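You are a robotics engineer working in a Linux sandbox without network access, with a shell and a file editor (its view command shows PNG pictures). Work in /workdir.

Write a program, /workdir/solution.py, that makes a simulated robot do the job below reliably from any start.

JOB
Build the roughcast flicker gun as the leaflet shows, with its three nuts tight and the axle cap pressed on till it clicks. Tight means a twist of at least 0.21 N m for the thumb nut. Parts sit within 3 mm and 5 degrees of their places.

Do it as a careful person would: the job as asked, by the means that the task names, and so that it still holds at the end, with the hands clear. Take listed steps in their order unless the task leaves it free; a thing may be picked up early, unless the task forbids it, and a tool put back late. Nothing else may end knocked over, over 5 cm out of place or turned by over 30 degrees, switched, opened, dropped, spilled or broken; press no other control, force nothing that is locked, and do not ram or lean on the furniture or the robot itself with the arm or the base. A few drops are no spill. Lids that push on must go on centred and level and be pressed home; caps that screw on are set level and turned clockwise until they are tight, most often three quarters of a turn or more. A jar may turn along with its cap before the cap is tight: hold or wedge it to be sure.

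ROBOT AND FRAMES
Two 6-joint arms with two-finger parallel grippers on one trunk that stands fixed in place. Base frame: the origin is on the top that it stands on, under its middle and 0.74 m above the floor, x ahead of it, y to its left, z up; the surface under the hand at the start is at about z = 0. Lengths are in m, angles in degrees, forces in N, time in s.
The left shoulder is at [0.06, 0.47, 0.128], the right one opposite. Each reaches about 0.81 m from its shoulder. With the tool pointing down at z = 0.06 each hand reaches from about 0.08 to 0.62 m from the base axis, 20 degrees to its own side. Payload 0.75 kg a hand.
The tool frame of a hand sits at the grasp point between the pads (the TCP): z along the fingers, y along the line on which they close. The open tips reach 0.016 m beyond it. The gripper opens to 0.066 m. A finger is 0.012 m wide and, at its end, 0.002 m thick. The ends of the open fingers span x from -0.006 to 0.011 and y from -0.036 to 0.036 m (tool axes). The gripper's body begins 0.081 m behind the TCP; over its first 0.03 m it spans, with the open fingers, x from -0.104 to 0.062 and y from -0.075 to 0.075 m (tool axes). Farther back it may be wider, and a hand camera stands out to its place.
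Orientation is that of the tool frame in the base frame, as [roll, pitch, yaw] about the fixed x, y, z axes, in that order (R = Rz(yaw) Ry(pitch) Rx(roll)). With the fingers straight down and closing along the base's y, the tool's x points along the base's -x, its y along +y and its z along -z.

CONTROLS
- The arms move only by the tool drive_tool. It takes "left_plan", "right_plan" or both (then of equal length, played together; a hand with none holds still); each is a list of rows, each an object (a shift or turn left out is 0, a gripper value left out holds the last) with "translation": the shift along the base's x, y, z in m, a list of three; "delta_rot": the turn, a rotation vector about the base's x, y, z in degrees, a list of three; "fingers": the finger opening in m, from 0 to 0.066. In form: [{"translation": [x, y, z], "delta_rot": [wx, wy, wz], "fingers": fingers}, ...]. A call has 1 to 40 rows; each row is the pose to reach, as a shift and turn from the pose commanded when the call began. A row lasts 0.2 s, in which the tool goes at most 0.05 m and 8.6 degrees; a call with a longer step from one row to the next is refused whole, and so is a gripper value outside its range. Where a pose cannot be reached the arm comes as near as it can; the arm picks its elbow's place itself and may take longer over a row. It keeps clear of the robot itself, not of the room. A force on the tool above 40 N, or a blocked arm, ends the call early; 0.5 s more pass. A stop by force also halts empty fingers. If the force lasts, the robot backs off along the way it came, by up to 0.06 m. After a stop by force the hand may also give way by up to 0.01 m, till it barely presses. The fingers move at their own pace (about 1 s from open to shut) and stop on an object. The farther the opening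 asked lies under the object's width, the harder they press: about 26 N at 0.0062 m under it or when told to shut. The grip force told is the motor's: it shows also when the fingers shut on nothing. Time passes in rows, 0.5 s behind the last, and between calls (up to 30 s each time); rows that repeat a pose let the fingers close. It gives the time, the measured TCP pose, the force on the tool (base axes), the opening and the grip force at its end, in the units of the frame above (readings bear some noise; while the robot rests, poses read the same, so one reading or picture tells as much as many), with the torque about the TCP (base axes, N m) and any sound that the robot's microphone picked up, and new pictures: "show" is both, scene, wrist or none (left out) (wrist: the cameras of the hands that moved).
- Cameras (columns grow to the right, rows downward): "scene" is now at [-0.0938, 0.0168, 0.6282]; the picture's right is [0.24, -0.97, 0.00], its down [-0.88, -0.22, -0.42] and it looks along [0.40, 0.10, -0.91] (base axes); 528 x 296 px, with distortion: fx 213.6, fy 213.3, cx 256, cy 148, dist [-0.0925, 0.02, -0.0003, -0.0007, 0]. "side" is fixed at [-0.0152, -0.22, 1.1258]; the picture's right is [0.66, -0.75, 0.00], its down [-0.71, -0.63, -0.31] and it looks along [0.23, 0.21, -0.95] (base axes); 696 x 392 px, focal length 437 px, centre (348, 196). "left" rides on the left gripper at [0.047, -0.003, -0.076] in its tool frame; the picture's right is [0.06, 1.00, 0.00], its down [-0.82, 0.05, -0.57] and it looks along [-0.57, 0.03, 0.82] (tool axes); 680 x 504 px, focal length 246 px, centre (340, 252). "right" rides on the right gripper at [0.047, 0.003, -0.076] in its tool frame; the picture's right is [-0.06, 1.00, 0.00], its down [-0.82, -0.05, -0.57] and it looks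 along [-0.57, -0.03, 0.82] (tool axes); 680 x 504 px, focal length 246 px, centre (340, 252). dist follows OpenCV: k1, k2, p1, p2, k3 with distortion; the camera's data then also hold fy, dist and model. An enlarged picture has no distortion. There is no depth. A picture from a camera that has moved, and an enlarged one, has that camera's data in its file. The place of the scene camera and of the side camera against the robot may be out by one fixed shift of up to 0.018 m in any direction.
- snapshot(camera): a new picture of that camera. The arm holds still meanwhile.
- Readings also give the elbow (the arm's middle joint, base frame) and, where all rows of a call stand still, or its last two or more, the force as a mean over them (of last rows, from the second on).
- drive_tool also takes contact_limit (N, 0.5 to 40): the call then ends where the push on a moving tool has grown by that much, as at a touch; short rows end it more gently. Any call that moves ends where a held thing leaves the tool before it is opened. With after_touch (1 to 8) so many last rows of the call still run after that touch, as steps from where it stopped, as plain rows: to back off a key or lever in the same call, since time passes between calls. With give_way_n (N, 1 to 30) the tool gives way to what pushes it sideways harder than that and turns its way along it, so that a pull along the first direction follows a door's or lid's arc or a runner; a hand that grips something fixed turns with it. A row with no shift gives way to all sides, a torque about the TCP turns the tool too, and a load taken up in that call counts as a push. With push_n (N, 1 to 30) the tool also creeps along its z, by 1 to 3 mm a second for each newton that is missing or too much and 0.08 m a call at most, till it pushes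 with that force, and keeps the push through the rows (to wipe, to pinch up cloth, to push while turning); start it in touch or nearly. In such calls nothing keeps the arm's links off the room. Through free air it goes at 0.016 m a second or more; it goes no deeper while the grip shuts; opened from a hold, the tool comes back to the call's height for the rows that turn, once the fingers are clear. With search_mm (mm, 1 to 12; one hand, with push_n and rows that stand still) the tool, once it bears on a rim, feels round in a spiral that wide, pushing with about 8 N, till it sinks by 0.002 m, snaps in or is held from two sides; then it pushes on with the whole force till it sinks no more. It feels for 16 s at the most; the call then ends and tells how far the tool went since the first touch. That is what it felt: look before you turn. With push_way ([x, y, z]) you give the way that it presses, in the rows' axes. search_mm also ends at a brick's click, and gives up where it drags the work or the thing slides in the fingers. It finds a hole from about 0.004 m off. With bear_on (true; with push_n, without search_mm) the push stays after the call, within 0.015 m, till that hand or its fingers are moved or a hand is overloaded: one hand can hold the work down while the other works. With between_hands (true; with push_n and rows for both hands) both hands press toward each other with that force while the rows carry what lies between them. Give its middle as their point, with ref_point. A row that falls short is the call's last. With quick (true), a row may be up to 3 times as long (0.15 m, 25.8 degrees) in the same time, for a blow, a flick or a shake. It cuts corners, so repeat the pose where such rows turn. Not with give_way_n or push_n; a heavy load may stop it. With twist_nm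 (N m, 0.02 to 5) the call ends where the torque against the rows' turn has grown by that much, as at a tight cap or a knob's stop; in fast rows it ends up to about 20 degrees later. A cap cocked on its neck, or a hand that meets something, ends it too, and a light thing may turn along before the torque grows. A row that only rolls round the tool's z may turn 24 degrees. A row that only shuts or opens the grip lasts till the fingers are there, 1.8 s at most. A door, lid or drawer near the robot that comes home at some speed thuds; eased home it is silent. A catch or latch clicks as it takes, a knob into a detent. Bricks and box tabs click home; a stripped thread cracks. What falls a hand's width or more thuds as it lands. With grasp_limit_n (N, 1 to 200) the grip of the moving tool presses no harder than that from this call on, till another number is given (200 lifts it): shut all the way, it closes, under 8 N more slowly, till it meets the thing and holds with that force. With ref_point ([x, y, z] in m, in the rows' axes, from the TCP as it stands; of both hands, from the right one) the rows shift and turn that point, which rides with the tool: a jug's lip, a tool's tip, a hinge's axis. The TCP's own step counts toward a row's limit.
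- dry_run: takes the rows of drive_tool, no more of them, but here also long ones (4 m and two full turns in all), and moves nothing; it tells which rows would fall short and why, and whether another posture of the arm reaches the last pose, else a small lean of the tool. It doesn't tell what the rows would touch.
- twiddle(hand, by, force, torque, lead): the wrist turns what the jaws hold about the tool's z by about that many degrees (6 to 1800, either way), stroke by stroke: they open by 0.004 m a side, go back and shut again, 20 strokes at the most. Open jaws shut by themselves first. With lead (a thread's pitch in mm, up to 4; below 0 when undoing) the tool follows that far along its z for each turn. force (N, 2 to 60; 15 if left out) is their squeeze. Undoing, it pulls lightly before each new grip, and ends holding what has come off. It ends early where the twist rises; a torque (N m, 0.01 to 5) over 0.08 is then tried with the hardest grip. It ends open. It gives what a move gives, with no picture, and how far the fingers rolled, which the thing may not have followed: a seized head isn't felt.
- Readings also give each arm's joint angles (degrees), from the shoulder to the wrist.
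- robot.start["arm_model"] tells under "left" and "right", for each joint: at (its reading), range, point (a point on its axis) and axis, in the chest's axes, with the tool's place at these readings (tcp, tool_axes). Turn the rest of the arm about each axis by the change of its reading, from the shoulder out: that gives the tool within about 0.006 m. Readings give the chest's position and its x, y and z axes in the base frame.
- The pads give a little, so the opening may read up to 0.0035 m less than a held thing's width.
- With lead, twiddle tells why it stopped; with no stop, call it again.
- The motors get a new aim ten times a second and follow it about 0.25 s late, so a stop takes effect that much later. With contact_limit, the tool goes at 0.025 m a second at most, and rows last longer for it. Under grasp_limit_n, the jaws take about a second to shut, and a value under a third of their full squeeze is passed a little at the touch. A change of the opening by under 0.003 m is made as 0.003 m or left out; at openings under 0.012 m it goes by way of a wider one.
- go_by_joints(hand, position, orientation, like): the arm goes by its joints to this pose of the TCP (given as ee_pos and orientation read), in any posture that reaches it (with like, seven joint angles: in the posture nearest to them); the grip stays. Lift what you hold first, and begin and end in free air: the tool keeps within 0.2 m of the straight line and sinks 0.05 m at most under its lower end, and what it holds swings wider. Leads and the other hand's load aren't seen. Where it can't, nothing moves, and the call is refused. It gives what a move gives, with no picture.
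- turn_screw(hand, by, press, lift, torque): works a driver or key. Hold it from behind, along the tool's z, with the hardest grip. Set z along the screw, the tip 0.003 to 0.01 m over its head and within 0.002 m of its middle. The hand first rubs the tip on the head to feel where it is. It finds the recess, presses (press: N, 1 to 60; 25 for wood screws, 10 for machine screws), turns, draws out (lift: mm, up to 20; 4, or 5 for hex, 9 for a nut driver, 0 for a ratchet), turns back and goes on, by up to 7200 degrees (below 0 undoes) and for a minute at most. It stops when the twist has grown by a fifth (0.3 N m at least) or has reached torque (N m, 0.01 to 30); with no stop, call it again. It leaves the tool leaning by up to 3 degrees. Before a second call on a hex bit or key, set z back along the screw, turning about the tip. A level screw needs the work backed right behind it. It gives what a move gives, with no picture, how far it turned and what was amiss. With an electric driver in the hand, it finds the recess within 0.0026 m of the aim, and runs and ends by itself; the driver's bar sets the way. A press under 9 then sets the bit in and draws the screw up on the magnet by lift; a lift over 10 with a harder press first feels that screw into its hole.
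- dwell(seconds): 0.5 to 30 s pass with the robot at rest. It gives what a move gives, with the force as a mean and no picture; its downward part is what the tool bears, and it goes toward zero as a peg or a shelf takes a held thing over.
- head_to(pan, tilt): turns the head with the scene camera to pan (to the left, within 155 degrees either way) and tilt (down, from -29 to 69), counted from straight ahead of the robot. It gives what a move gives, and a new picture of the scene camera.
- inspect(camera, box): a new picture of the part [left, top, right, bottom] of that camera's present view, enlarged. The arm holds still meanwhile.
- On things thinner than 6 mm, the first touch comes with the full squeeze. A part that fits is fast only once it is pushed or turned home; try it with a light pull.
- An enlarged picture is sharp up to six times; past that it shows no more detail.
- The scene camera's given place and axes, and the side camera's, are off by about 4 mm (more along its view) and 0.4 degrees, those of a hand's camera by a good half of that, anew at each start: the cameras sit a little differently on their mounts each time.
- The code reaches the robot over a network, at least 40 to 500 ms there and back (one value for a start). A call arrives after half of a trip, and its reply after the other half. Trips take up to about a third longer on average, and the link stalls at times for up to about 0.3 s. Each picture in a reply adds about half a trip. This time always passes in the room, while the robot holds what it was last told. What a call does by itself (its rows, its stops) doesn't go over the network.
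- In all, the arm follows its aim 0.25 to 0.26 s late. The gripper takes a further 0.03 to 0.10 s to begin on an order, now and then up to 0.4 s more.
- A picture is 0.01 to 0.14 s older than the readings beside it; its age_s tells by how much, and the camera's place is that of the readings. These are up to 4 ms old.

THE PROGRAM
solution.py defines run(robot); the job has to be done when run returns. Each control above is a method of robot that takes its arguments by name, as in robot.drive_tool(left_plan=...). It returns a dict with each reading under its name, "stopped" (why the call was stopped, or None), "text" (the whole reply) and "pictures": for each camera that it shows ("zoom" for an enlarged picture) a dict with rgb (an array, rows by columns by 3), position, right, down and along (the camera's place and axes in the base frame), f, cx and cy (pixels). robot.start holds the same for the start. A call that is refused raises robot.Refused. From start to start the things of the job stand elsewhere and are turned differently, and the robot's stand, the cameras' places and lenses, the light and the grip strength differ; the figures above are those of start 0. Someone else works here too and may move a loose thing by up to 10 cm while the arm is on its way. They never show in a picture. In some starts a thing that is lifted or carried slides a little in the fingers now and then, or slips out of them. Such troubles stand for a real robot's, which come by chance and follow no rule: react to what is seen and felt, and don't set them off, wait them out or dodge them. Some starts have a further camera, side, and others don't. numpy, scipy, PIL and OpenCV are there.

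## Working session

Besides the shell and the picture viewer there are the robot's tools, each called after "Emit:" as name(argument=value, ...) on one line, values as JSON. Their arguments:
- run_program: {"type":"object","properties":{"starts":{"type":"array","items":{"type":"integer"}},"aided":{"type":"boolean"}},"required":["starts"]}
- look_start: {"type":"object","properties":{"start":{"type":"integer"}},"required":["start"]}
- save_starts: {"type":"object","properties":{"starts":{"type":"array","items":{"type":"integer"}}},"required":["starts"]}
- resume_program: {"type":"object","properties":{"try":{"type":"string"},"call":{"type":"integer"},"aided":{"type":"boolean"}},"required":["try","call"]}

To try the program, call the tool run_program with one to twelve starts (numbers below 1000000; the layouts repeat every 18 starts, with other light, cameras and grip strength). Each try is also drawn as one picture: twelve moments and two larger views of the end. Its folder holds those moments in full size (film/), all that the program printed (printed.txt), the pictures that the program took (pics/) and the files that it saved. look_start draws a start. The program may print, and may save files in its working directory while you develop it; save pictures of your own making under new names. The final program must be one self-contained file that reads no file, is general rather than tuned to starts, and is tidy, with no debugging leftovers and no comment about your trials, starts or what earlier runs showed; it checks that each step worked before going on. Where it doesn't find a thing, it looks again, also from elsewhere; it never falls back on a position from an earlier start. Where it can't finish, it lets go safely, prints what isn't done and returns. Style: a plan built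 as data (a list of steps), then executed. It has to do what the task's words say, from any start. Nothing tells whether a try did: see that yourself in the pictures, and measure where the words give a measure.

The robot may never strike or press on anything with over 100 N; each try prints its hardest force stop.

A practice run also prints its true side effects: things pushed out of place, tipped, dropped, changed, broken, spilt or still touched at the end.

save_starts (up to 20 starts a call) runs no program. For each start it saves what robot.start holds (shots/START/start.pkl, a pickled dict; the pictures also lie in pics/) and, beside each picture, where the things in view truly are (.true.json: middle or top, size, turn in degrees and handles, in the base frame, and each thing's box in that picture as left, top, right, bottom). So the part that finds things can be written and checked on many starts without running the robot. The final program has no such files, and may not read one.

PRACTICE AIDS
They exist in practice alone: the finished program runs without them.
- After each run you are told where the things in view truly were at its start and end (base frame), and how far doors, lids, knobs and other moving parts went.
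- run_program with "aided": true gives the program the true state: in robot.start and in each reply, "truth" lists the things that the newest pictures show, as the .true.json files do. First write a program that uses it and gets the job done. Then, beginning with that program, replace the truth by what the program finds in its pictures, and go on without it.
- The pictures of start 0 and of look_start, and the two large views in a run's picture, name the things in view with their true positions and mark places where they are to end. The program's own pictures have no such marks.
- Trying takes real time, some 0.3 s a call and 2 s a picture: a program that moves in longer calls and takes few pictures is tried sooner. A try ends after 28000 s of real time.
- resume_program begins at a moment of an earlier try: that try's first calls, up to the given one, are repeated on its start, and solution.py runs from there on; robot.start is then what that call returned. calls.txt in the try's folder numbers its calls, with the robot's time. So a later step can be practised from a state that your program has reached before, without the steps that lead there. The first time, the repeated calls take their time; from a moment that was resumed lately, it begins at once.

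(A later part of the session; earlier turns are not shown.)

```bash
cd /workdir; cat src/f_survey.py src/g_space.py
```

```text
# ---------------------------------------------------------------- finding the parts

Look = namedtuple('Look', 'count tint slack step yaws lying', defaults=[None])
ANY_WAY, ON_SIDE = np.arange(0, 360, 7.5), turn('y', 90)
LOOKS = {
    'leaflet': Look(1, (-0.15, 0.2), 0.1, 5, range(-20, 21, 4)),
    'frame': Look(1, (-0.6, 0.62), 0.2, 5, ANY_WAY),
    'plate': Look(1, (-0.74, 0.7), 0.2, 5, ANY_WAY),
    'hood': Look(1, (-0.12, 0.16), 0.08, 5, ANY_WAY),
    'rack': Look(1, (0.0, -0.05), 0.1, 3, range(-110, -69, 4)),
    'crank': Look(1, (0.9, 0.1), 0.35, 3, ANY_WAY),
    'wheel': Look(4, (-0.19, 0.26), 0.1, 2, (0, 22.5, 45, 67.5)),
    'spacer': Look(3, (-0.17, 0.18), 0.1, 2, (0,), shift(-6, 0, 15) @ ON_SIDE),
    'shaft': Look(1, (-0.03, 0.05), 0.15, 2, (0, 30, 60), shift(-78, 0, 13) @ ON_SIDE @ turn('y', 2.3)),
    'handle': Look(1, (0.08, -0.28), 0.13, 2, (0,), shift(-56, 0, 15.6) @ ON_SIDE),
    'bar': Look(1, (0.2, -1.0), 0.35, 2, (0,), shift(-55, 0, 6.8) @ ON_SIDE),
    'nut': Look(3, (-0.1, -0.35), 0.5, 2, (0,), shift(-7, 0, 13.5) @ ON_SIDE @ turn('z', 15)),
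    'cap': Look(1, (-0.2, 0.25), 0.13, 2, (0,), shift(-7, 0, 10) @ ON_SIDE),
}
BOARDS = {'rack': ([(-27.5, -100), (27.5, -100), (27.5, 100), (-27.5, 100)], 14), 'frame': (OUTLINE, 4), 'plate': (OUTLINE, 4)}
YAW_DOUBT = {'wheel': 10, 'shaft': 12, 'nut': 8, 'spacer': 0.01, 'handle': 0.01, 'bar': 0.01, 'cap': 0.01}


class Thing:
    """Something on the table. It is loose, held, fitted (a part of the gun) or fixed."""

    def __init__(self, kind, pose):
        self.kind, self.shape, self.pose = kind, SHAPES[kind], pose
        self.state = 'loose' if kind in GRIPS else 'fitted' if kind == 'frame' else 'fixed'

    @property
    def body(self):
        return self.shape, self.pose

    @property
    def points(self):
        return apply(self.pose, self.shape.skin)

    @property
    def fallen(self):
        return tilt_of(self.pose) > 45

    @property
    def askew(self):
        return tilt_of(self.pose) > 1.5

    def tumbles(self):
        """The ways in which a small part may rest at its place; they are hard to tell apart from afar."""
        if self.kind not in ('spacer', 'nut', 'cap'):
            return []
        rests = [np.eye(4)] + [shift(z=self.shape.high[2]) @ turn('x', 180)] * (self.kind != 'spacer')
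        rests += [turn('z', yaw) @ LOOKS[self.kind].lying for yaw in range(0, 360, 30)]
        return [shift(*apply(self.pose, self.shape.middle)[:2], self.shape.bottom(self.pose)) @ rest for rest in rests]


def tints(view):
    """The colour of each pixel of a view from above, set against the colour of the table's wood."""
    if 'tints' not in view.cache:
        soft = np.log(cv2.GaussianBlur(view.rgb.astype(np.float32), (0, 0), 1) + 4)
        hue, ground = soft[..., ::2] - soft[..., 1:2], table_points(1)[:soft.shape[0], :soft.shape[1]]
        wood = (abs(ground[..., 0] - 330) < 280) & (abs(ground[..., 1]) < 480) & (soft[..., 1] > np.log(35)) & (hue[..., 0] > hue[..., 1])
        view.cache['tints'] = hue - np.median(hue[wood], 0)
    return view.cache['tints']


def colouring(view, kind):
    """How well each pixel of a view from above has the colour of a kind of part, from 0 to 1."""
    return np.exp(-0.5 * ((tints(view) - np.float32(LOOKS[kind].tint)) ** 2).sum(2) / LOOKS[kind].slack ** 2)


def bare(view, bodies):
    """Which pixels none of the bodies covers, save for the boards on which things may rest."""
    mask, flat = view.rgb.any(2).astype(np.uint8), {SHAPES['rack']: np.inf, SHAPES['frame']: 5, SHAPES['plate']: 5}
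    for shape, pose in bodies:
        corners = apply(pose, shape.quads[shape.quads[..., 2].max(1) > flat.get(shape, -np.inf)])
        for quad in view.project(corners[corners[..., 2].max(1) < view.pose[2, 3] - 20]):
            cv2.fillConvexPoly(mask, np.round(quad).astype(np.int32), 0)
    return cv2.erode(mask, np.ones((3, 3))).astype(np.float32)


def find_walls(view):
    """The walls behind the table and to its left, which stand just beyond where the wood ends."""
    grey, walls = np.diff(tints(view))[..., 0], []
    for profile, high, low in ((np.median(np.c_[grey[:, 280:580], grey[:, 1120:1400]], 1), TABLE[0][1], 560),
                               (np.median(grey[200:650], 0), TABLE[1][1], 480)):
        steps = np.convolve(profile[:high - low], np.repeat((-0.1, 0.1), 10), 'valid')
        walls.append(high - steps.argmax() + 10 if steps.max() > 0.1 else high)
    return walls


def floor(things, places):
    """The height of what a part rests on at these places: a board, the table, or -1 close by a board's edge."""
    heights = np.zeros(len(places))
    for board in sorted((t for t in things if t.kind in BOARDS), key=lambda t: t.pose[2, 3]):
        outline, top = BOARDS[board.kind]
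        sides = ConvexHull(outline).equations
        outside = (apply(inv(board.pose), places)[:, :2] @ sides[:, :2].T + sides[:, 2]).max(1)
        heights = np.select([outside < 1, outside < 9], [board.pose[2, 3] + top, -1], heights)
    return heights


def scan(view, kind, rests, step, things, covers):
    """Rates all places on the table for a part in each of its resting poses, and gives the best poses in turn."""
    shape, mask = SHAPES[kind], bare(view, covers)
    field, base = view.directions(step)
    field = field * cv2.resize(mask, field.shape[1::-1], interpolation=cv2.INTER_AREA)[..., None]
    colour = colouring(view, kind) * mask
    grid = np.array(list(itertools.product(np.arange(-20, 20) * step, repeat=2)), np.float32)
    rated, tried = [], []

    def slid(points, grid):
        uv = view.project(points)
        slopes = np.stack([view.project(points + d) - uv for d in np.eye(3)[:2]]).reshape(2, -1)
        return uv.astype(np.float32) + (grid @ slopes.astype(np.float32)).reshape(len(grid), -1, 2)

    for centre in table_points(40 * step).reshape(-1, 3):
        heights = floor(things, level(grid, 0) + centre).clip(-1 if tilt_of(rests[0]) < 45 else 0)
        for z, rest in itertools.product(np.unique(heights[heights >= 0]), rests):
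            T = shift(*centre[:2], z) @ rest
            if sample(colour, slid(apply(T, shape.dots), grid[::7])).mean(1).max() < 0.15:
                continue
            points, ways = shape.contour(apply(inv(T), view.pose[:3, 3]), shape.radius / 9)
            edges = sample(field, (slid(apply(T, points), grid) + 0.5) / base - 0.5).reshape(len(grid), -1)
            score = edges @ doubled(view.normals(T, points, ways)[1]).ravel() / len(points) * np.sqrt(step)
            score = ((score + 0.3 * sample(colour, slid(apply(T, shape.dots), grid)).mean(1)) * (heights == z)).reshape(40, 40)
            peaks = np.flatnonzero((score == cv2.dilate(score, np.ones((13, 13)))) & (score > 0.4))
            rated += [(score.flat[k], shift(*grid[k]) @ T) for k in peaks]
    for _, T in sorted(rated, key=lambda r: -r[0]):
        if all(norm(apply(T, shape.middle) - other) > 4 * step for other in tried):
            tried.append(apply(T, shape.middle))
            yield T


def resting_ways():
    """How parts are sought: standing, lying, leaning, perched. Gives the kind, its poses, the scan's step and the doubt."""
    for kind, look in LOOKS.items():
        yield kind, [turn('z', yaw) for yaw in look.yaws], look.step, (look.step, look.step, 0.2, 0.1, 0.1)
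    for slant, (kind, look) in itertools.product((0, 12, 26), LOOKS.items()):
        long = SHAPES[kind].radius > 30
        if look.lying is not None and (long or not slant):
            rest = turn('y', slant) @ look.lying
            rests = [upright(0, 0, -SHAPES[kind].bottom(rest), yaw) @ rest for yaw in ANY_WAY[::1 if long else 3]]
            yield kind, rests, 3, (3, 4, 4, 6, 4) if slant else (0.5 + long, 4, 4, 6, 0.5 + long)
    for kind in 'wheel', 'plate', 'hood', 'crank':
        yield kind, [upright(0, 0, 5, yaw) for yaw in LOOKS[kind].yaws], LOOKS[kind].step + 1, (4, 4, 4, 5, 5)


def survey(view, things, covers):
    """Brings the list of things up to date with a view from above. The covers are the robot's own parts."""
    def bodies(*ignored):
        return covers + [t.body for t in things if t not in ignored]

    def plausible(thing):
        dots = apply(thing.pose, thing.shape.dots)
        dots = dots[view.clear(dots, bodies())]
        colour = sample(colouring(view, thing.kind), view.project(dots)[None]).mean() if len(dots) else 0
        alone = all(norm((thing.pose - t.pose)[:3, 3]) > 20 for t in things if t.kind == thing.kind)
        if thing.askew:
            sunk = (floor(things, thing.points).clip(0) - thing.points[:, 2] > 5).mean()
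            return alone and sunk < 0.03 and colour > (0.35 if thing.shape.radius > 30 else 0.12)
        return alone and colour > 0.08 and abs(floor(things, thing.pose[None, :3, 3])[0] - thing.pose[2, 3]) < 0.9

    for thing in [t for t in things if t.state == 'loose']:
        found = fit(thing.shape, thing.pose, (1.5, 1.5, 1, 0.3, 0.3, 2), [view], bodies(thing))
        if found.seen > 0.45 and not found.likely:
            things.remove(thing)
    for kind, rests, step, doubt in resting_ways():
        missing = LOOKS[kind].count - sum(t.kind == kind for t in things)
        guesses = itertools.islice(scan(view, kind, rests, step, things, bodies()), missing + 5) if missing else ()
        finds = [fit(SHAPES[kind], T, (*doubt, YAW_DOUBT.get(kind, 3)), [view], bodies()) for T in guesses]
        for found in sorted(finds, key=lambda f: -f.merit):
            if missing and found.sure and found.seen > 0.33 and plausible(Thing(kind, found.pose)):
                things.append(Thing(kind, found.pose))
                missing -= 1
# ---------------------------------------------------------------- free space

PAD = np.array([2.5, 0, 11])
STAND_RADIUS, GUARD_RADIUS = 82.0, 108.0


def hand_points(width):
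    jaws = [finger.skin[::2] + (0, side * width / 2, 0) for finger, side in zip(FINGERS, (1, -1))]
    return np.concatenate(jaws + [PALM.skin, THROAT.skin])


class Space:
    """What an arm has to keep clear of: things, walls and its own stand."""

    def __init__(self, arm, things, walls):
        self.arm, self.walls = arm, np.array(walls)
        self.tree = cKDTree(np.concatenate([t.points for t in things]), balanced_tree=False, compact_nodes=False)

    def gap(self, q, points, enough=20.0):
        """The least distance from the arm, with these points riding on its tool, to anything but the table."""
        if not ((q > JOINT_LOW) & (q < JOINT_HIGH)).all():
            return -np.inf
        elbow, wrist, _ = links(self.arm.side, q)
        tool, radius = self.arm.flaws.tool(q), np.where(abs(points[:, 0]) > 36, STAND_RADIUS, GUARD_RADIUS)
        limb, points = np.linspace(elbow, wrist, 10), apply(tool, points)
        corner = SHOULDER[self.arm.side][:2] + polar(300 * np.sin(np.radians(q[1])), q[0])
        stand = (norm(points[:, :2] - SHOULDER[self.arm.side][:2], axis=1) - radius)[points[:, 2] < 190].min(initial=np.inf)
        rough = min(stand, PALM.bottom(tool) - 2, (self.walls - points[:, :2].max(0)).min(), (self.walls - np.r_[limb[:, :2], [corner]].max(0)).min() - 40,
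                    self.tree.query(limb, distance_upper_bound=enough + 45)[0].min() - 45, points[:, 2].min() + enough - 1)
        return min(rough, self.tree.query(points, distance_upper_bound=enough)[0].min(), enough)

    def route(self, start, goal, points, margin=12.0):
        """Postures that lead to the goal with the margin to spare."""
        side, flaws, rng = self.arm.side, self.arm.flaws, np.random.default_rng(0)
        ends = [(q, min(self.gap(q, points), apply(flaws.tool(q), points)[:, 2].min(), margin) - 1) for q in (start, goal)]

        def leg(a, b, step):
            count = int(span(a, b) / step) + 1
            return sweep(side, a, b, np.arange(1, count + 1) / count)

        def free(a, b):
            way = leg(a, b, 14)
            if not abs(np.diff([a, *way, b], axis=0)).max() < 15:
                return False
            for q in rng.permutation(way):
                near = min([margin] + [gap + 0.1 * span(q, end) for end, gap in ends])
                if self.gap(q, points, margin) < near or apply(flaws.tool(q), points)[:, 2].min() < near:
                    return False
            return True

        def through(*vias):
            return np.concatenate([leg(a, b, 38) for a, b in itertools.pairwise((start, *vias, goal))])

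        if free(start, goal):
            return through()
        vias, out, back = [], [], []
        for share, spread in itertools.product(np.r_[np.zeros(12), np.ones(12), rng.random(26)], (0.3, 0.5, 0.8, 1.1, 1.4, 1.8)):
            tool = flaws.tool(sweep(side, start, goal, [share])[0])
            tool[:3, 3] += rng.normal((0, 0, 90), 55) * spread
            q = flaws.solve(self.arm.leant(tool))
            if tool[2, 3] > 60 and self.gap(q, points, margin + 5) >= margin + 5:
                vias.append((q, min(tool[2, 3], 300)))
        for q, z in sorted(vias, key=lambda via: span(start, via[0], goal)):
            leaves, arrives = free(start, q), free(q, goal)
            if leaves and arrives:
                return through(q)
            out, back = out + [(q, z)] * leaves, back + [(q, z)] * arrives
        pairs = [(span(start, a, b, goal) - 4 * min(za, zb), a, b) for (a, za), (b, zb) in itertools.product(out, back)]
        for _, a, b in sorted(pairs, key=lambda pair: pair[0])[:400]:
            if free(a, b):
                return through(a, b)
        raise Trouble('no free way for the %s arm' % side)
```

```bash
cd /workdir; cat src/h_grips.py src/i_worker.py
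```

```text
# ---------------------------------------------------------------- ways to hold the parts

Grip = namedtuple('Grip', 'width spots tilts best_tilt symmetry play')
Hold = namedtuple('Hold', 'cost arm thing pose grip backing spin drop')
ROUND = range(0, 360, 15)
LEANS = (-30, -20, -10, 0, 10, 20, 30, 40, 45)
STEEP = (-130, -90, -60, -40, 50, 60, 75, 90, 140)


def around(heights, headings=ROUND):
    """Spots for the fingertips on a part's axis: x, y, z and the heading of the tool."""
    return [(0, 0, z, heading) for z in heights for heading in headings]


GRIPS = {
    'shaft': Grip(13.6, around((95, 115, 135), range(0, 360, 90)), (10, 20, 30, 40), 25, 90, 0.2),
    'wheel': Grip(32, around((10.5,)), LEANS, 5, 90, 2),
    'spacer': Grip(30, around((3,)), LEANS, 5, 15, 0.01),
    'handle': Grip(29, around((76, 60)), (0, 10, 20, 30, 45), 20, 15, 0.01),
    'bar': Grip(13.6, around((99, 85)), LEANS[3:], 15, 15, 0.01),
    'hood': Grip(1.8, [(*polar(66.1, a), 93, a + s) for a in range(165, 271, 15) for s in (90, 270)], LEANS, 0, 360, 2),
    'plate': Grip(36, around((9,)), LEANS, 5, 360, 2),
    'nut': Grip(27, around((3,), range(15, 360, 30)), LEANS, 0, 30, 3),
    'crank': Grip(30, around((8,)), LEANS, 5, 360, 2),
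    'cap': Grip(20, around((4,)), LEANS, 0, 15, 0.01),
}


def grip_pose(spot, tilt):
    """The tool in a part's frame, with the lowest corner of its fingers at the spot's height."""
    t = np.radians(tilt)
    return shift(*spot[:3]) @ shift(z=5 * abs(np.cos(t)) + 5 * abs(np.sin(t))) @ pointing(spot[3], tilt) @ shift(*-PAD)


def raised(T, heights):
    return np.array([shift(z=h) @ T for h in heights])


def strain(arm, poses):
    """How awkward these tool poses are for an arm; infinite where it cannot take them."""
    q = arm.flaws.solve(np.asarray(poses))
    if not ((q > JOINT_LOW + 3) & (q < JOINT_HIGH - 2)).all() or q[:, 2].min() < 24 or np.ptp(q, axis=0).max() > 60:
        return np.inf
    over = np.maximum([(45 - q[:, 2]) / 12, (35 - q[:, 4]) / 15, (abs(q[:, 5]) - 120) / 50, (-50 - q[:, 1]) / 30], 0)
    return ((over ** 2).sum(0) + (q[:, 3] / 45) ** 2 + abs(q[:, 5]) / 400).max()


Step = namedtuple('Step', 'name action kind at seat guide top mouths wiggle', defaults=[None] * 6 + [4])
HOVER, LIFT = 24.0, 50.0


class Bench:
    """What is known of the table, and plans for taking the parts and placing them."""

    def __init__(self, arms, things, walls):
        self.arms, self.things, self.walls = arms, things, walls
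        self.rng = np.random.default_rng(0)

    def all(self, state, kind=None):
        return [t for t in self.things if t.state == state and kind in (None, t.kind)]

    @property
    def frame(self):
        return self.all('fitted', 'frame')[0]

    def space(self, arm, *ignored):
        return Space(arm, [t for t in self.things if t not in ignored and t.state != 'held'], self.walls)

    def seat(self, step, spin=0.0):
        """Where a part is to end. What goes on the shaft follows the shaft."""
        frame = self.frame.pose
        if step.guide != 'shaft':
            return upright(*apply(frame, (*step.at, 0))[:2], step.seat, yaw_of(frame) + spin)
        top = self.all('fitted', 'shaft')[0].pose @ shift(z=SHAFT_TOP - BASE_TOP)
        return upright(*top[:2, 3], step.seat, yaw_of(frame) + wrap(yaw_of(top) - yaw_of(frame), 90) + spin)

    def shift_gun(self, old, new):
        """Slides the frame and all that is on it over the table, as some pose on it is seen to have changed."""
        spin = yaw_of(new @ inv(old))
        change = upright(*(new - turn('z', spin) @ old)[:2, 3], 0, spin)
        for thing in self.all('fitted'):
            thing.pose = change @ thing.pose

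    def choose(self, thing, seat, top, whim=0.0):
        """The best hold to take a thing, carry it over the height `top` and lower it toward a seat, or None.

        Whim adds chance to the choice, so that a hold that has failed need not come again.
        """
        spec, rise = GRIPS[thing.kind], top + HOVER - seat[2, 3]
        drops = np.r_[np.arange(0, rise - HOVER, 6), rise - 10, rise + 10]
        open_hand, tight_hand = hand_points(min(spec.width + 26, OPEN)), hand_points(spec.width + 4)
        closing_hand = np.concatenate([hand_points(spec.width + spare) for spare in (0, 9, 18)])
        spaces = {arm: (self.space(arm, thing), self.space(arm)) for arm in self.arms}
        poses, tilts, leeway = [thing.pose], spec.tilts, 18
        if thing.fallen:
            tilts, leeway = STEEP, 18 if top > PIN_TOP else 60
            if thing.kind in ('handle', 'bar', 'spacer'):
                poses.append(thing.pose @ shift(z=thing.shape.high[2]) @ turn('x', 180))

        def grip(end, spot, tilt):
            """The tool in the part's frame, drawn back as far as the fingertips would else scrape the table."""
            T = grip_pose(spot, tilt)
            return T @ shift(z=-np.clip(1.3 * (2.5 - FINGERS[0].bottom(poses[end] @ T)), 0, 7))

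        def take_strain(arm, end, spot, tilt):
            tool = poses[end] @ grip_pose(spot, tilt)
            return strain(arm, raised(tool, (0, LIFT))) if tilt_of(tool) > 115 else np.inf

        @functools.cache
        def put_strain(arm, spot, tilt):
            return strain(arm, raised(seat @ grip_pose(spot, tilt), (max(rise - 100, 0), rise + 10)))

        @functools.cache
        def take_room(arm, end, spot, tilt):
            tool, (others, everything) = poses[end] @ grip(end, spot, tilt), spaces[arm]
            for reach in (45, 65, 85, 110) if apply(tool, open_hand)[:, 2].min() > 0.5 else ():
                back = unit((0, 0, 1) - tool[:3, 2]) * reach
                if everything.gap(arm.flaws.solve(shift(*back) @ tool), open_hand) > 9:
                    way = [shift(*back * k / 3) @ tool for k in range(3)] + [shift(z=LIFT) @ tool]
                    way = arm.flaws.solve(np.array(way))
                    gap = min(others.gap(way[0], closing_hand) + 1, *(others.gap(q, open_hand) for q in way))
                    return (((20 - gap) / 9) ** 2 if gap > 3 else np.inf), shift(*back)
            return np.inf, None

        @functools.cache
        def put_room(arm, spot, tilt):
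            reached = np.inf
            for drop, q in zip(drops[::-1], arm.flaws.solve(raised(seat @ grip_pose(spot, tilt), drops[::-1]))):
                if spaces[arm][0].gap(q, tight_hand, 6) < 2.8:
                    break
                reached = drop
            return (reached / 25 if reached <= max(min(rise - HOVER - 20, 75), 0) else np.inf), reached

        options, best = [], None
        for arm, end, spot, tilt in itertools.product(spaces, range(len(poses)), spec.spots, tilts):
            first = take_strain(arm, end, spot, tilt) + ((tilt - spec.best_tilt) / leeway) ** 2 + whim * self.rng.random()
            for spin in range(0, 360, spec.symmetry) if first < np.inf else ():
                turned = (*spot[:3], (spot[3] + spin) % 360)
                options.append((first + put_strain(arm, turned, tilt), arm, end, spot, turned, tilt))
        for cost, arm, end, spot, turned, tilt in sorted(options, key=lambda o: o[0]):
            least = best.cost if best else np.inf
            if cost >= least:
                break
            if cost + put_room(arm, turned, tilt)[0] < least:
                (a, backing), (b, drop) = take_room(arm, end, spot, tilt), put_room(arm, turned, tilt)
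                if cost + a + b < least:
                    best = Hold(cost + a + b, arm, thing, poses[end], grip(end, spot, tilt), backing, turned[3] - spot[3], drop)
        return best

    def spare_places(self, thing, lying=False):
        """Free poses on the table for a thing, those within easy reach first."""
        spec, points = GRIPS[thing.kind], thing.shape.skin[::3]
        others = cKDTree(np.concatenate([t.points for t in self.things if t is not thing])[:, :2])
        yaws = yaw_of(self.frame.pose) + (np.arange(0, 360, 45) if lying or spec.symmetry == 360 else np.zeros(1))
        options = []
        for x, y, yaw in itertools.product(range(120, 521, 40), range(-280, 281, 40), yaws):
            pose = upright(x, y, 0, yaw) @ (LOOKS[thing.kind].lying if lying else np.eye(4))
            room = others.query(apply(pose, points)[:, :2], distance_upper_bound=70)[0].min()
            if room > 25:
                options.append((np.hypot(x - 220, y / 1.5) - 3 * min(room, 70), pose))
        return [pose for _, pose in sorted(options, key=lambda o: o[0])]

    def place_for(self, arm, thing, place, load):
        """A spare place on which an arm can stand the thing that it holds, or else lay it."""
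        space = self.space(arm)
        for lying in (False, True)[:1 if LOOKS[thing.kind].lying is None else 2]:
            for spare, spin in itertools.product(self.spare_places(thing, lying), range(0, 360, GRIPS[thing.kind].symmetry)):
                tools = raised(spare @ turn('z', spin) @ inv(place), (2, 40))
                if strain(arm, tools) < 2 and all(space.gap(q, load) > 8 for q in arm.flaws.solve(tools)):
                    return spare @ turn('z', spin)
        raise Trouble('there is no room to put the %s down' % thing.kind)

    def detour(self, thing, step, later, limit, whim):
        """A hold and a spare place that bring a thing to where the bench `later` has a hold for its step.

        None if there are none, or if the two holds together would be no better than one that costs `limit`.
        """
        best, least = None, limit - 1.5
        for lying in (False, True)[:1 + thing.fallen]:
            found = 0
            for place in () if best else self.spare_places(thing, lying)[:60]:
                double = Thing(thing.kind, place)
                then = Bench(self.arms, [t for t in later.things if t is not thing] + [double], self.walls)
                second = then.choose(double, then.seat(step), step.top)
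                first = second and second.cost < least and self.choose(thing, place, place[2, 3] + 10, whim)
                if first:
                    found += 1
                    if first.cost + second.cost < least:
                        best, least = (first, place @ turn('z', first.spin)), first.cost + second.cost
                if found == 4:
                    break
        return best

    def ahead(self, steps):
        """The bench as it will be after these steps."""
        later = Bench(self.arms, [t for t in self.things if t.state != 'loose' or all(s.kind != t.kind for s in steps)], self.walls)
        for step in steps:
            later.things.append(Thing(step.kind, later.seat(step)))
            later.things[-1].state = 'fitted'
        return later
# ---------------------------------------------------------------- looking, taking and letting go

GATE = np.array([0.9, 1.0, 0.8, 0.9, -0.9, 1.2])
FULL_GRIP, FIRM_GRIP, LIGHT_GRIP = 200, 23, 14
STANDS = [(STAND, shift(*at[:2])) for at in SHOULDER.values()]


def apart(kind, a, b):
    """How far two poses of a part differ: the shift, and the turn as far as it shows."""
    middle = SHAPES[kind].middle
    spin = wrap(yaw_of(inv(a) @ b), GRIPS[kind].symmetry) if GRIPS[kind].symmetry > 30 else 0
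    return norm(apply(a, middle) - apply(b, middle)), max(abs(spin), tilt_of(inv(a) @ b))


class Worker:
    """Finds parts, takes them and puts them down.

    `held` tells for an arm what it holds, and where in its tool frame; `clues` where a kind of part last went missing.
    """

    def __init__(self, robot):
        self.rig = Rig(robot)
        self.arms, self.held, self.clues = list(self.rig.arms.values()), {}, {}
        self.bench = Bench(self.arms, [Thing('post', np.eye(4))], [high for _, high in TABLE])

    def part(self, arm):
        return arm.tool @ self.held[arm][1]

    def carry(self, arm, pose):
        """The tool's pose that brings what it holds to a pose."""
        return pose @ inv(self.held[arm][1])

    def load(self, arm):
        """The points that ride on an arm's tool."""
        if arm not in self.held:
            return hand_points(arm.width)
        thing, place = self.held[arm]
        return np.r_[hand_points(arm.width), apply(place, thing.shape.skin[::3])]

    def covers(self, arm, *ignored):
        for holder, (thing, _) in self.held.items():
            thing.pose = self.part(holder)
        return arm.body() + [t.body for t in self.bench.things if t not in ignored and t.kind not in ('post', 'leaflet')]

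    def travel(self, arm, goal):
        """Goes round everything to a pose or a posture."""
        goal = arm.flaws.solve(goal) if goal.ndim == 2 else goal
        arm.regain()
        arm.play(self.bench.space(arm).route(arm.goal, goal, self.load(arm)), 45, rest=1)

    def park(self, *arms):
        for arm in arms:
            if abs(arm.goal - self.rig.rest(arm.side)).max() > 1:
                self.travel(arm, self.rig.rest(arm.side))

    def rise(self, arm):
        """Draws the hand and its load up, clear of the gun if they are near it."""
        tool, points = arm.tool, apply(arm.tool, self.load(arm))
        near = points[norm(points[:, :2] - self.bench.frame.pose[:2, 3], axis=1) < 130]
        height = max(AXLE_TOP + 12 - near[:, 2].min(initial=np.inf), 120 - tool[2, 3], 15)
        goal = shift(z=height) @ tool
        if arm not in self.held:
            goal = arm.leant(shift(*-tool[:3, 2] * 10) @ shift(z=-10) @ goal)
        arm.move(goal, 15, free=False, rest=1)

    def look_around(self):
        self.park(*self.arms)
        self.locate_gun(self.arms[0])
        survey(self.rig.overview(), self.bench.things, STANDS)

    def forget(self, thing, pose):
        self.bench.things.remove(thing)
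        self.clues[thing.kind] = apply(pose, thing.shape.middle)[:2]

    def search(self, kind):
        """Looks for a part from the hands, first near its last place and where the head cannot see."""
        bodies = STANDS + [t.body for t in self.bench.things]
        spots = table_points(20).reshape(-1, 3) + (0, 0, 5)
        reach = np.min([norm(spots[:, :2] - at[:2], axis=1) for at in SHOULDER.values()], 0)
        spots = spots[(reach > GUARD_RADIUS) & (reach < 680) & (norm(spots, axis=1) > 70)]
        worth = 1.03 - np.mean([self.rig.head_view(self.rig.lens).clear(spots + d, bodies) for d in circle(10, 0, n=4)], 0)
        worth *= np.where((abs(spots[:, :2] - (350, 0)) < (290, 470)).all(1), 1, 0.05)
        worth += np.exp(-(norm(spots[:, :2] - self.clues.get(kind, np.inf), axis=1) / 150) ** 2)
        places = []
        for arm, x, y, swing in itertools.product(self.arms, range(100, 600, 80), range(-80, 681, 80), (-50, 0, 50)):
            q = self.rig.posture(arm.side, x, y, 215, swing, 10 if x < 400 else 25)
            if q[2] > 30 and self.bench.space(arm).gap(q, hand_points(OPEN)) >= 20:
                view = arm.glance(q)
                seen = view.clear(spots, bodies + arm.jaws(arm.flaws.tool(q), OPEN), 20)
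                places.append((arm, q, seen & (unit(view.pose[:3, 3] - spots)[:, 2] > 0.72)))
        for _ in range(10):
            if self.bench.all('loose', kind):
                return
            arm, q, seen = max(places, key=lambda place: worth @ place[2])
            worth[seen] *= 0.02
            self.park(*(other for other in self.arms if other is not arm))
            arm.grip(OPEN)
            self.travel(arm, q)
            survey(arm.overview(), self.bench.things, STANDS + arm.jaws())
            TRACE('search', kind, arm.side, arm.tool)
        raise Trouble('no %s is to be seen' % kind)

    def sight(self, arm, thing, doubt, spot=None, wide=None, rivals=()):
        """Fits a thing in a wide picture of the hand's camera and in one enlarged on it, or on a spot of it.

        Rivals are other poses that it may have. What is loose has to rest on the table.
        """
        views, covers, doubt = [wide or arm.look()], self.covers(arm, thing), np.array(doubt)
        loose = thing.state == 'loose'

        def seek():
            near, far = (fit(thing.shape, thing.pose, doubt * k, views, covers, spot) for k in (1, 3))
            return far if far.merit > near.merit + 0.05 else near

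        def rating(found):
            return found.merit - 0.15 * loose * abs(thing.shape.bottom(found.pose) - thing.shape.bottom(thing.pose))

        rough = seek()
        points = thing.shape.hull if spot is None else np.r_[circle(14, -10), circle(14, 8)] + spot
        points = apply(rough.pose if rough.likely else thing.pose, points)
        if views[0].shows(points).mean() > 0.3:
            views.append(arm.look(points))
        if thing.kind == 'hood':
            views.append(self.rig.head_look(points))
        found = best_of(seek(), fit(thing.shape, rough.pose, np.minimum(doubt, 6 * rough.spread + 0.3), views, covers, spot))
        aside = (apply(found.pose, thing.shape.middle) - apply(thing.pose, thing.shape.middle))[:2] * (loose and found.likely)
        for pose in rivals if loose or not found.sure else ():
            pose, steep = shift(*aside) @ pose, abs(pose[2, :3])
            spread = np.r_[2.5 - 2 * steep, 0.7 + 8 * steep] if loose else np.array((3, 3, 3, 6, 6, doubt[5]))
            other = fit(thing.shape, fit(thing.shape, pose, spread, views, covers).pose, spread / 3, views, covers)
            if (other.sure or loose and other.likely) and rating(other) > rating(found) + 0.08:
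                found = other
        TRACE('sight', thing, found, views, covers)
        return found

    def locate_gun(self, arm):
        """Lets the head see whether the gun has slid, and seeks it on the whole table if it is gone."""
        gun = self.bench.all('fitted')
        mark, covers = (self.bench.all('fitted', 'plate') + [self.bench.frame])[0], self.covers(arm, *gun)

        def near(pose, *doubts):
            for d in doubts:
                riders = [(t.shape, pose @ inv(mark.pose) @ t.pose) for t in gun if t is not mark]
                found = fit(mark.shape, pose, (d, d, 0.3, 0.05, 0.05, d / 1.5), [view], covers + riders)
                pose = found.pose
            return found

        view = self.rig.head_look(apply(mark.pose, mark.shape.hull))
        found = best_of(near(mark.pose, 2), near(mark.pose, 8, 2))
        TRACE('sight', mark, found, [view], self.covers(arm, mark))
        if not found.likely:
            view, rests = self.rig.overview(), [upright(0, 0, mark.pose[2, 3], yaw) for yaw in ANY_WAY]
            finds = [near(T, 5, 2) for T in itertools.islice(scan(view, mark.kind, rests, 5, [], covers), 3)]
            found = best_of(found, *(f for f in finds if f.sure and f.seen > 0.4))
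            TRACE('gun sought', found.pose, found.merit, found.seen)
        if found.likely:
            self.bench.shift_gun(mark.pose, found.pose)

    def take(self, hold):
        arm, thing, spec = hold.arm, hold.thing, GRIPS[hold.thing.kind]
        self.park(*(other for other in self.arms if other is not arm))
        thing.pose = hold.pose
        arm.grip(min(spec.width + 26, OPEN))
        self.travel(arm, hold.backing @ thing.pose @ hold.grip)
        standing = 4, 4, 0.8, 0.4, 0.4, YAW_DOUBT.get(thing.kind, 3)
        found = self.sight(arm, thing, (3, 3, 3, 2, 2, standing[5]) if thing.askew else standing, rivals=thing.tumbles())
        if not found.likely:
            self.forget(thing, thing.pose)
            raise Trouble('the %s is not where it was' % thing.kind)
        spin = yaw_of(inv(hold.pose) @ found.pose)
        thing.pose = found.pose @ turn('z', wrap(spin, spec.symmetry) - spin)
        if max(apart(thing.kind, hold.pose, found.pose)) > 9:
            raise Moved('the %s has moved' % thing.kind)
        tool = thing.pose @ hold.grip
        arm.move(shift(*hold.backing[:3, 3] * 0.4) @ tool, 12)
        arm.move(tool, 8, free=False, rest=1)
        miss = untwist(inv(tool) @ arm.tool)[:3]
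        if abs(miss[0]) > 2.5 or abs(miss[2]) > 2.5:
            arm.move(tool @ shift(*-np.clip(miss, -6, 6)), 8, free=False, rest=1)
        TRACE('at grip', miss, untwist(inv(tool) @ arm.tool))
        if norm((arm.tool - tool)[:3, 3]) > 6.5:
            raise Trouble('the hand does not get to the %s' % thing.kind)
        arm.grip(0, grasp_limit_n=FULL_GRIP)
        TRACE('shut', arm.width, untwist(inv(tool) @ arm.tool))
        if not -4.5 < arm.width - spec.width < 4.5:
            arm.grip(min(max(arm.width, spec.width) + 20, OPEN))
            raise Trouble('the fingers did not close on the %s' % thing.kind)
        thing.state, self.held[arm] = 'held', (thing, inv(arm.tool) @ thing.pose)
        arm.move(shift(z=LIFT) @ tool, 12, rest=1)
        if thing.shape.bottom(hold.pose) > 20:
            self.rise(arm)
        try:
            self.inspect_held(arm)
        except Trouble:
            if thing.shape.bottom(hold.pose) < 10 and arm.width > 0.5 * spec.width:
                arm.move(tool, 6, free=False, contact_limit=12)
                self.release(arm, found.pose, 'loose')
            raise

    def inspect_held(self, arm, wide=None):
        thing, place = self.held[arm]
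        if arm.width < 0.6 * GRIPS[thing.kind].width - 2:
            raise Lost('the %s is not in the hand' % thing.kind)
        pads = arm.tool @ shift(*PAD)
        slid = [pads @ turn('y', angle) @ shift(*-PAD) @ place for angle in range(-48, 49, 12)]
        slid += [shift(z=-sunk) @ arm.tool @ place for sunk in (10, 20, 30) if thing.shape.high[2] > 2 * sunk]
        found = self.sight(arm, thing, (1.5, 1.5, 1.5, 2, 2, GRIPS[thing.kind].play), wide=wide, rivals=slid)
        if not found.likely:
            raise Trouble('the %s is not seen in the hand' % thing.kind)
        self.held[arm] = thing, inv(arm.tool) @ found.pose
        TRACE('in hand', arm.width, untwist(inv(place) @ self.held[arm][1]))

    def release(self, arm, pose, state):
        thing = self.held.pop(arm)[0]
        thing.pose, thing.state = pose, state
        arm.grip(GRIPS[thing.kind].width + 12)

    def put_down(self, arm, place):
        """Puts the held part on the table."""
        thing = self.held[arm][0]
        self.travel(arm, self.carry(arm, shift(z=30) @ place))
        with contextlib.suppress(Trouble):
            self.inspect_held(arm)
        arm.move(self.carry(arm, shift(z=10) @ place), 8, free=False)
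        arm.move(self.carry(arm, shift(z=-3) @ place), 4, free=False, rest=1)
        self.release(arm, place, 'loose')
        self.rise(arm)
        found = self.sight(arm, thing, (2, 2, 1, 0.5, 0.5, GRIPS[thing.kind].play), rivals=thing.tumbles())
        if found.likely:
            thing.pose = found.pose

    def free_hands(self):
        """Brings both arms to rest with nothing in them."""
        for arm in self.arms:
            if abs(arm.goal - self.rig.rest(arm.side)).max() > 1:
                self.rise(arm)
            if arm in self.held:
                self.put_down(arm, self.bench.place_for(arm, *self.held[arm], self.load(arm)))
        self.park(*self.arms)
```

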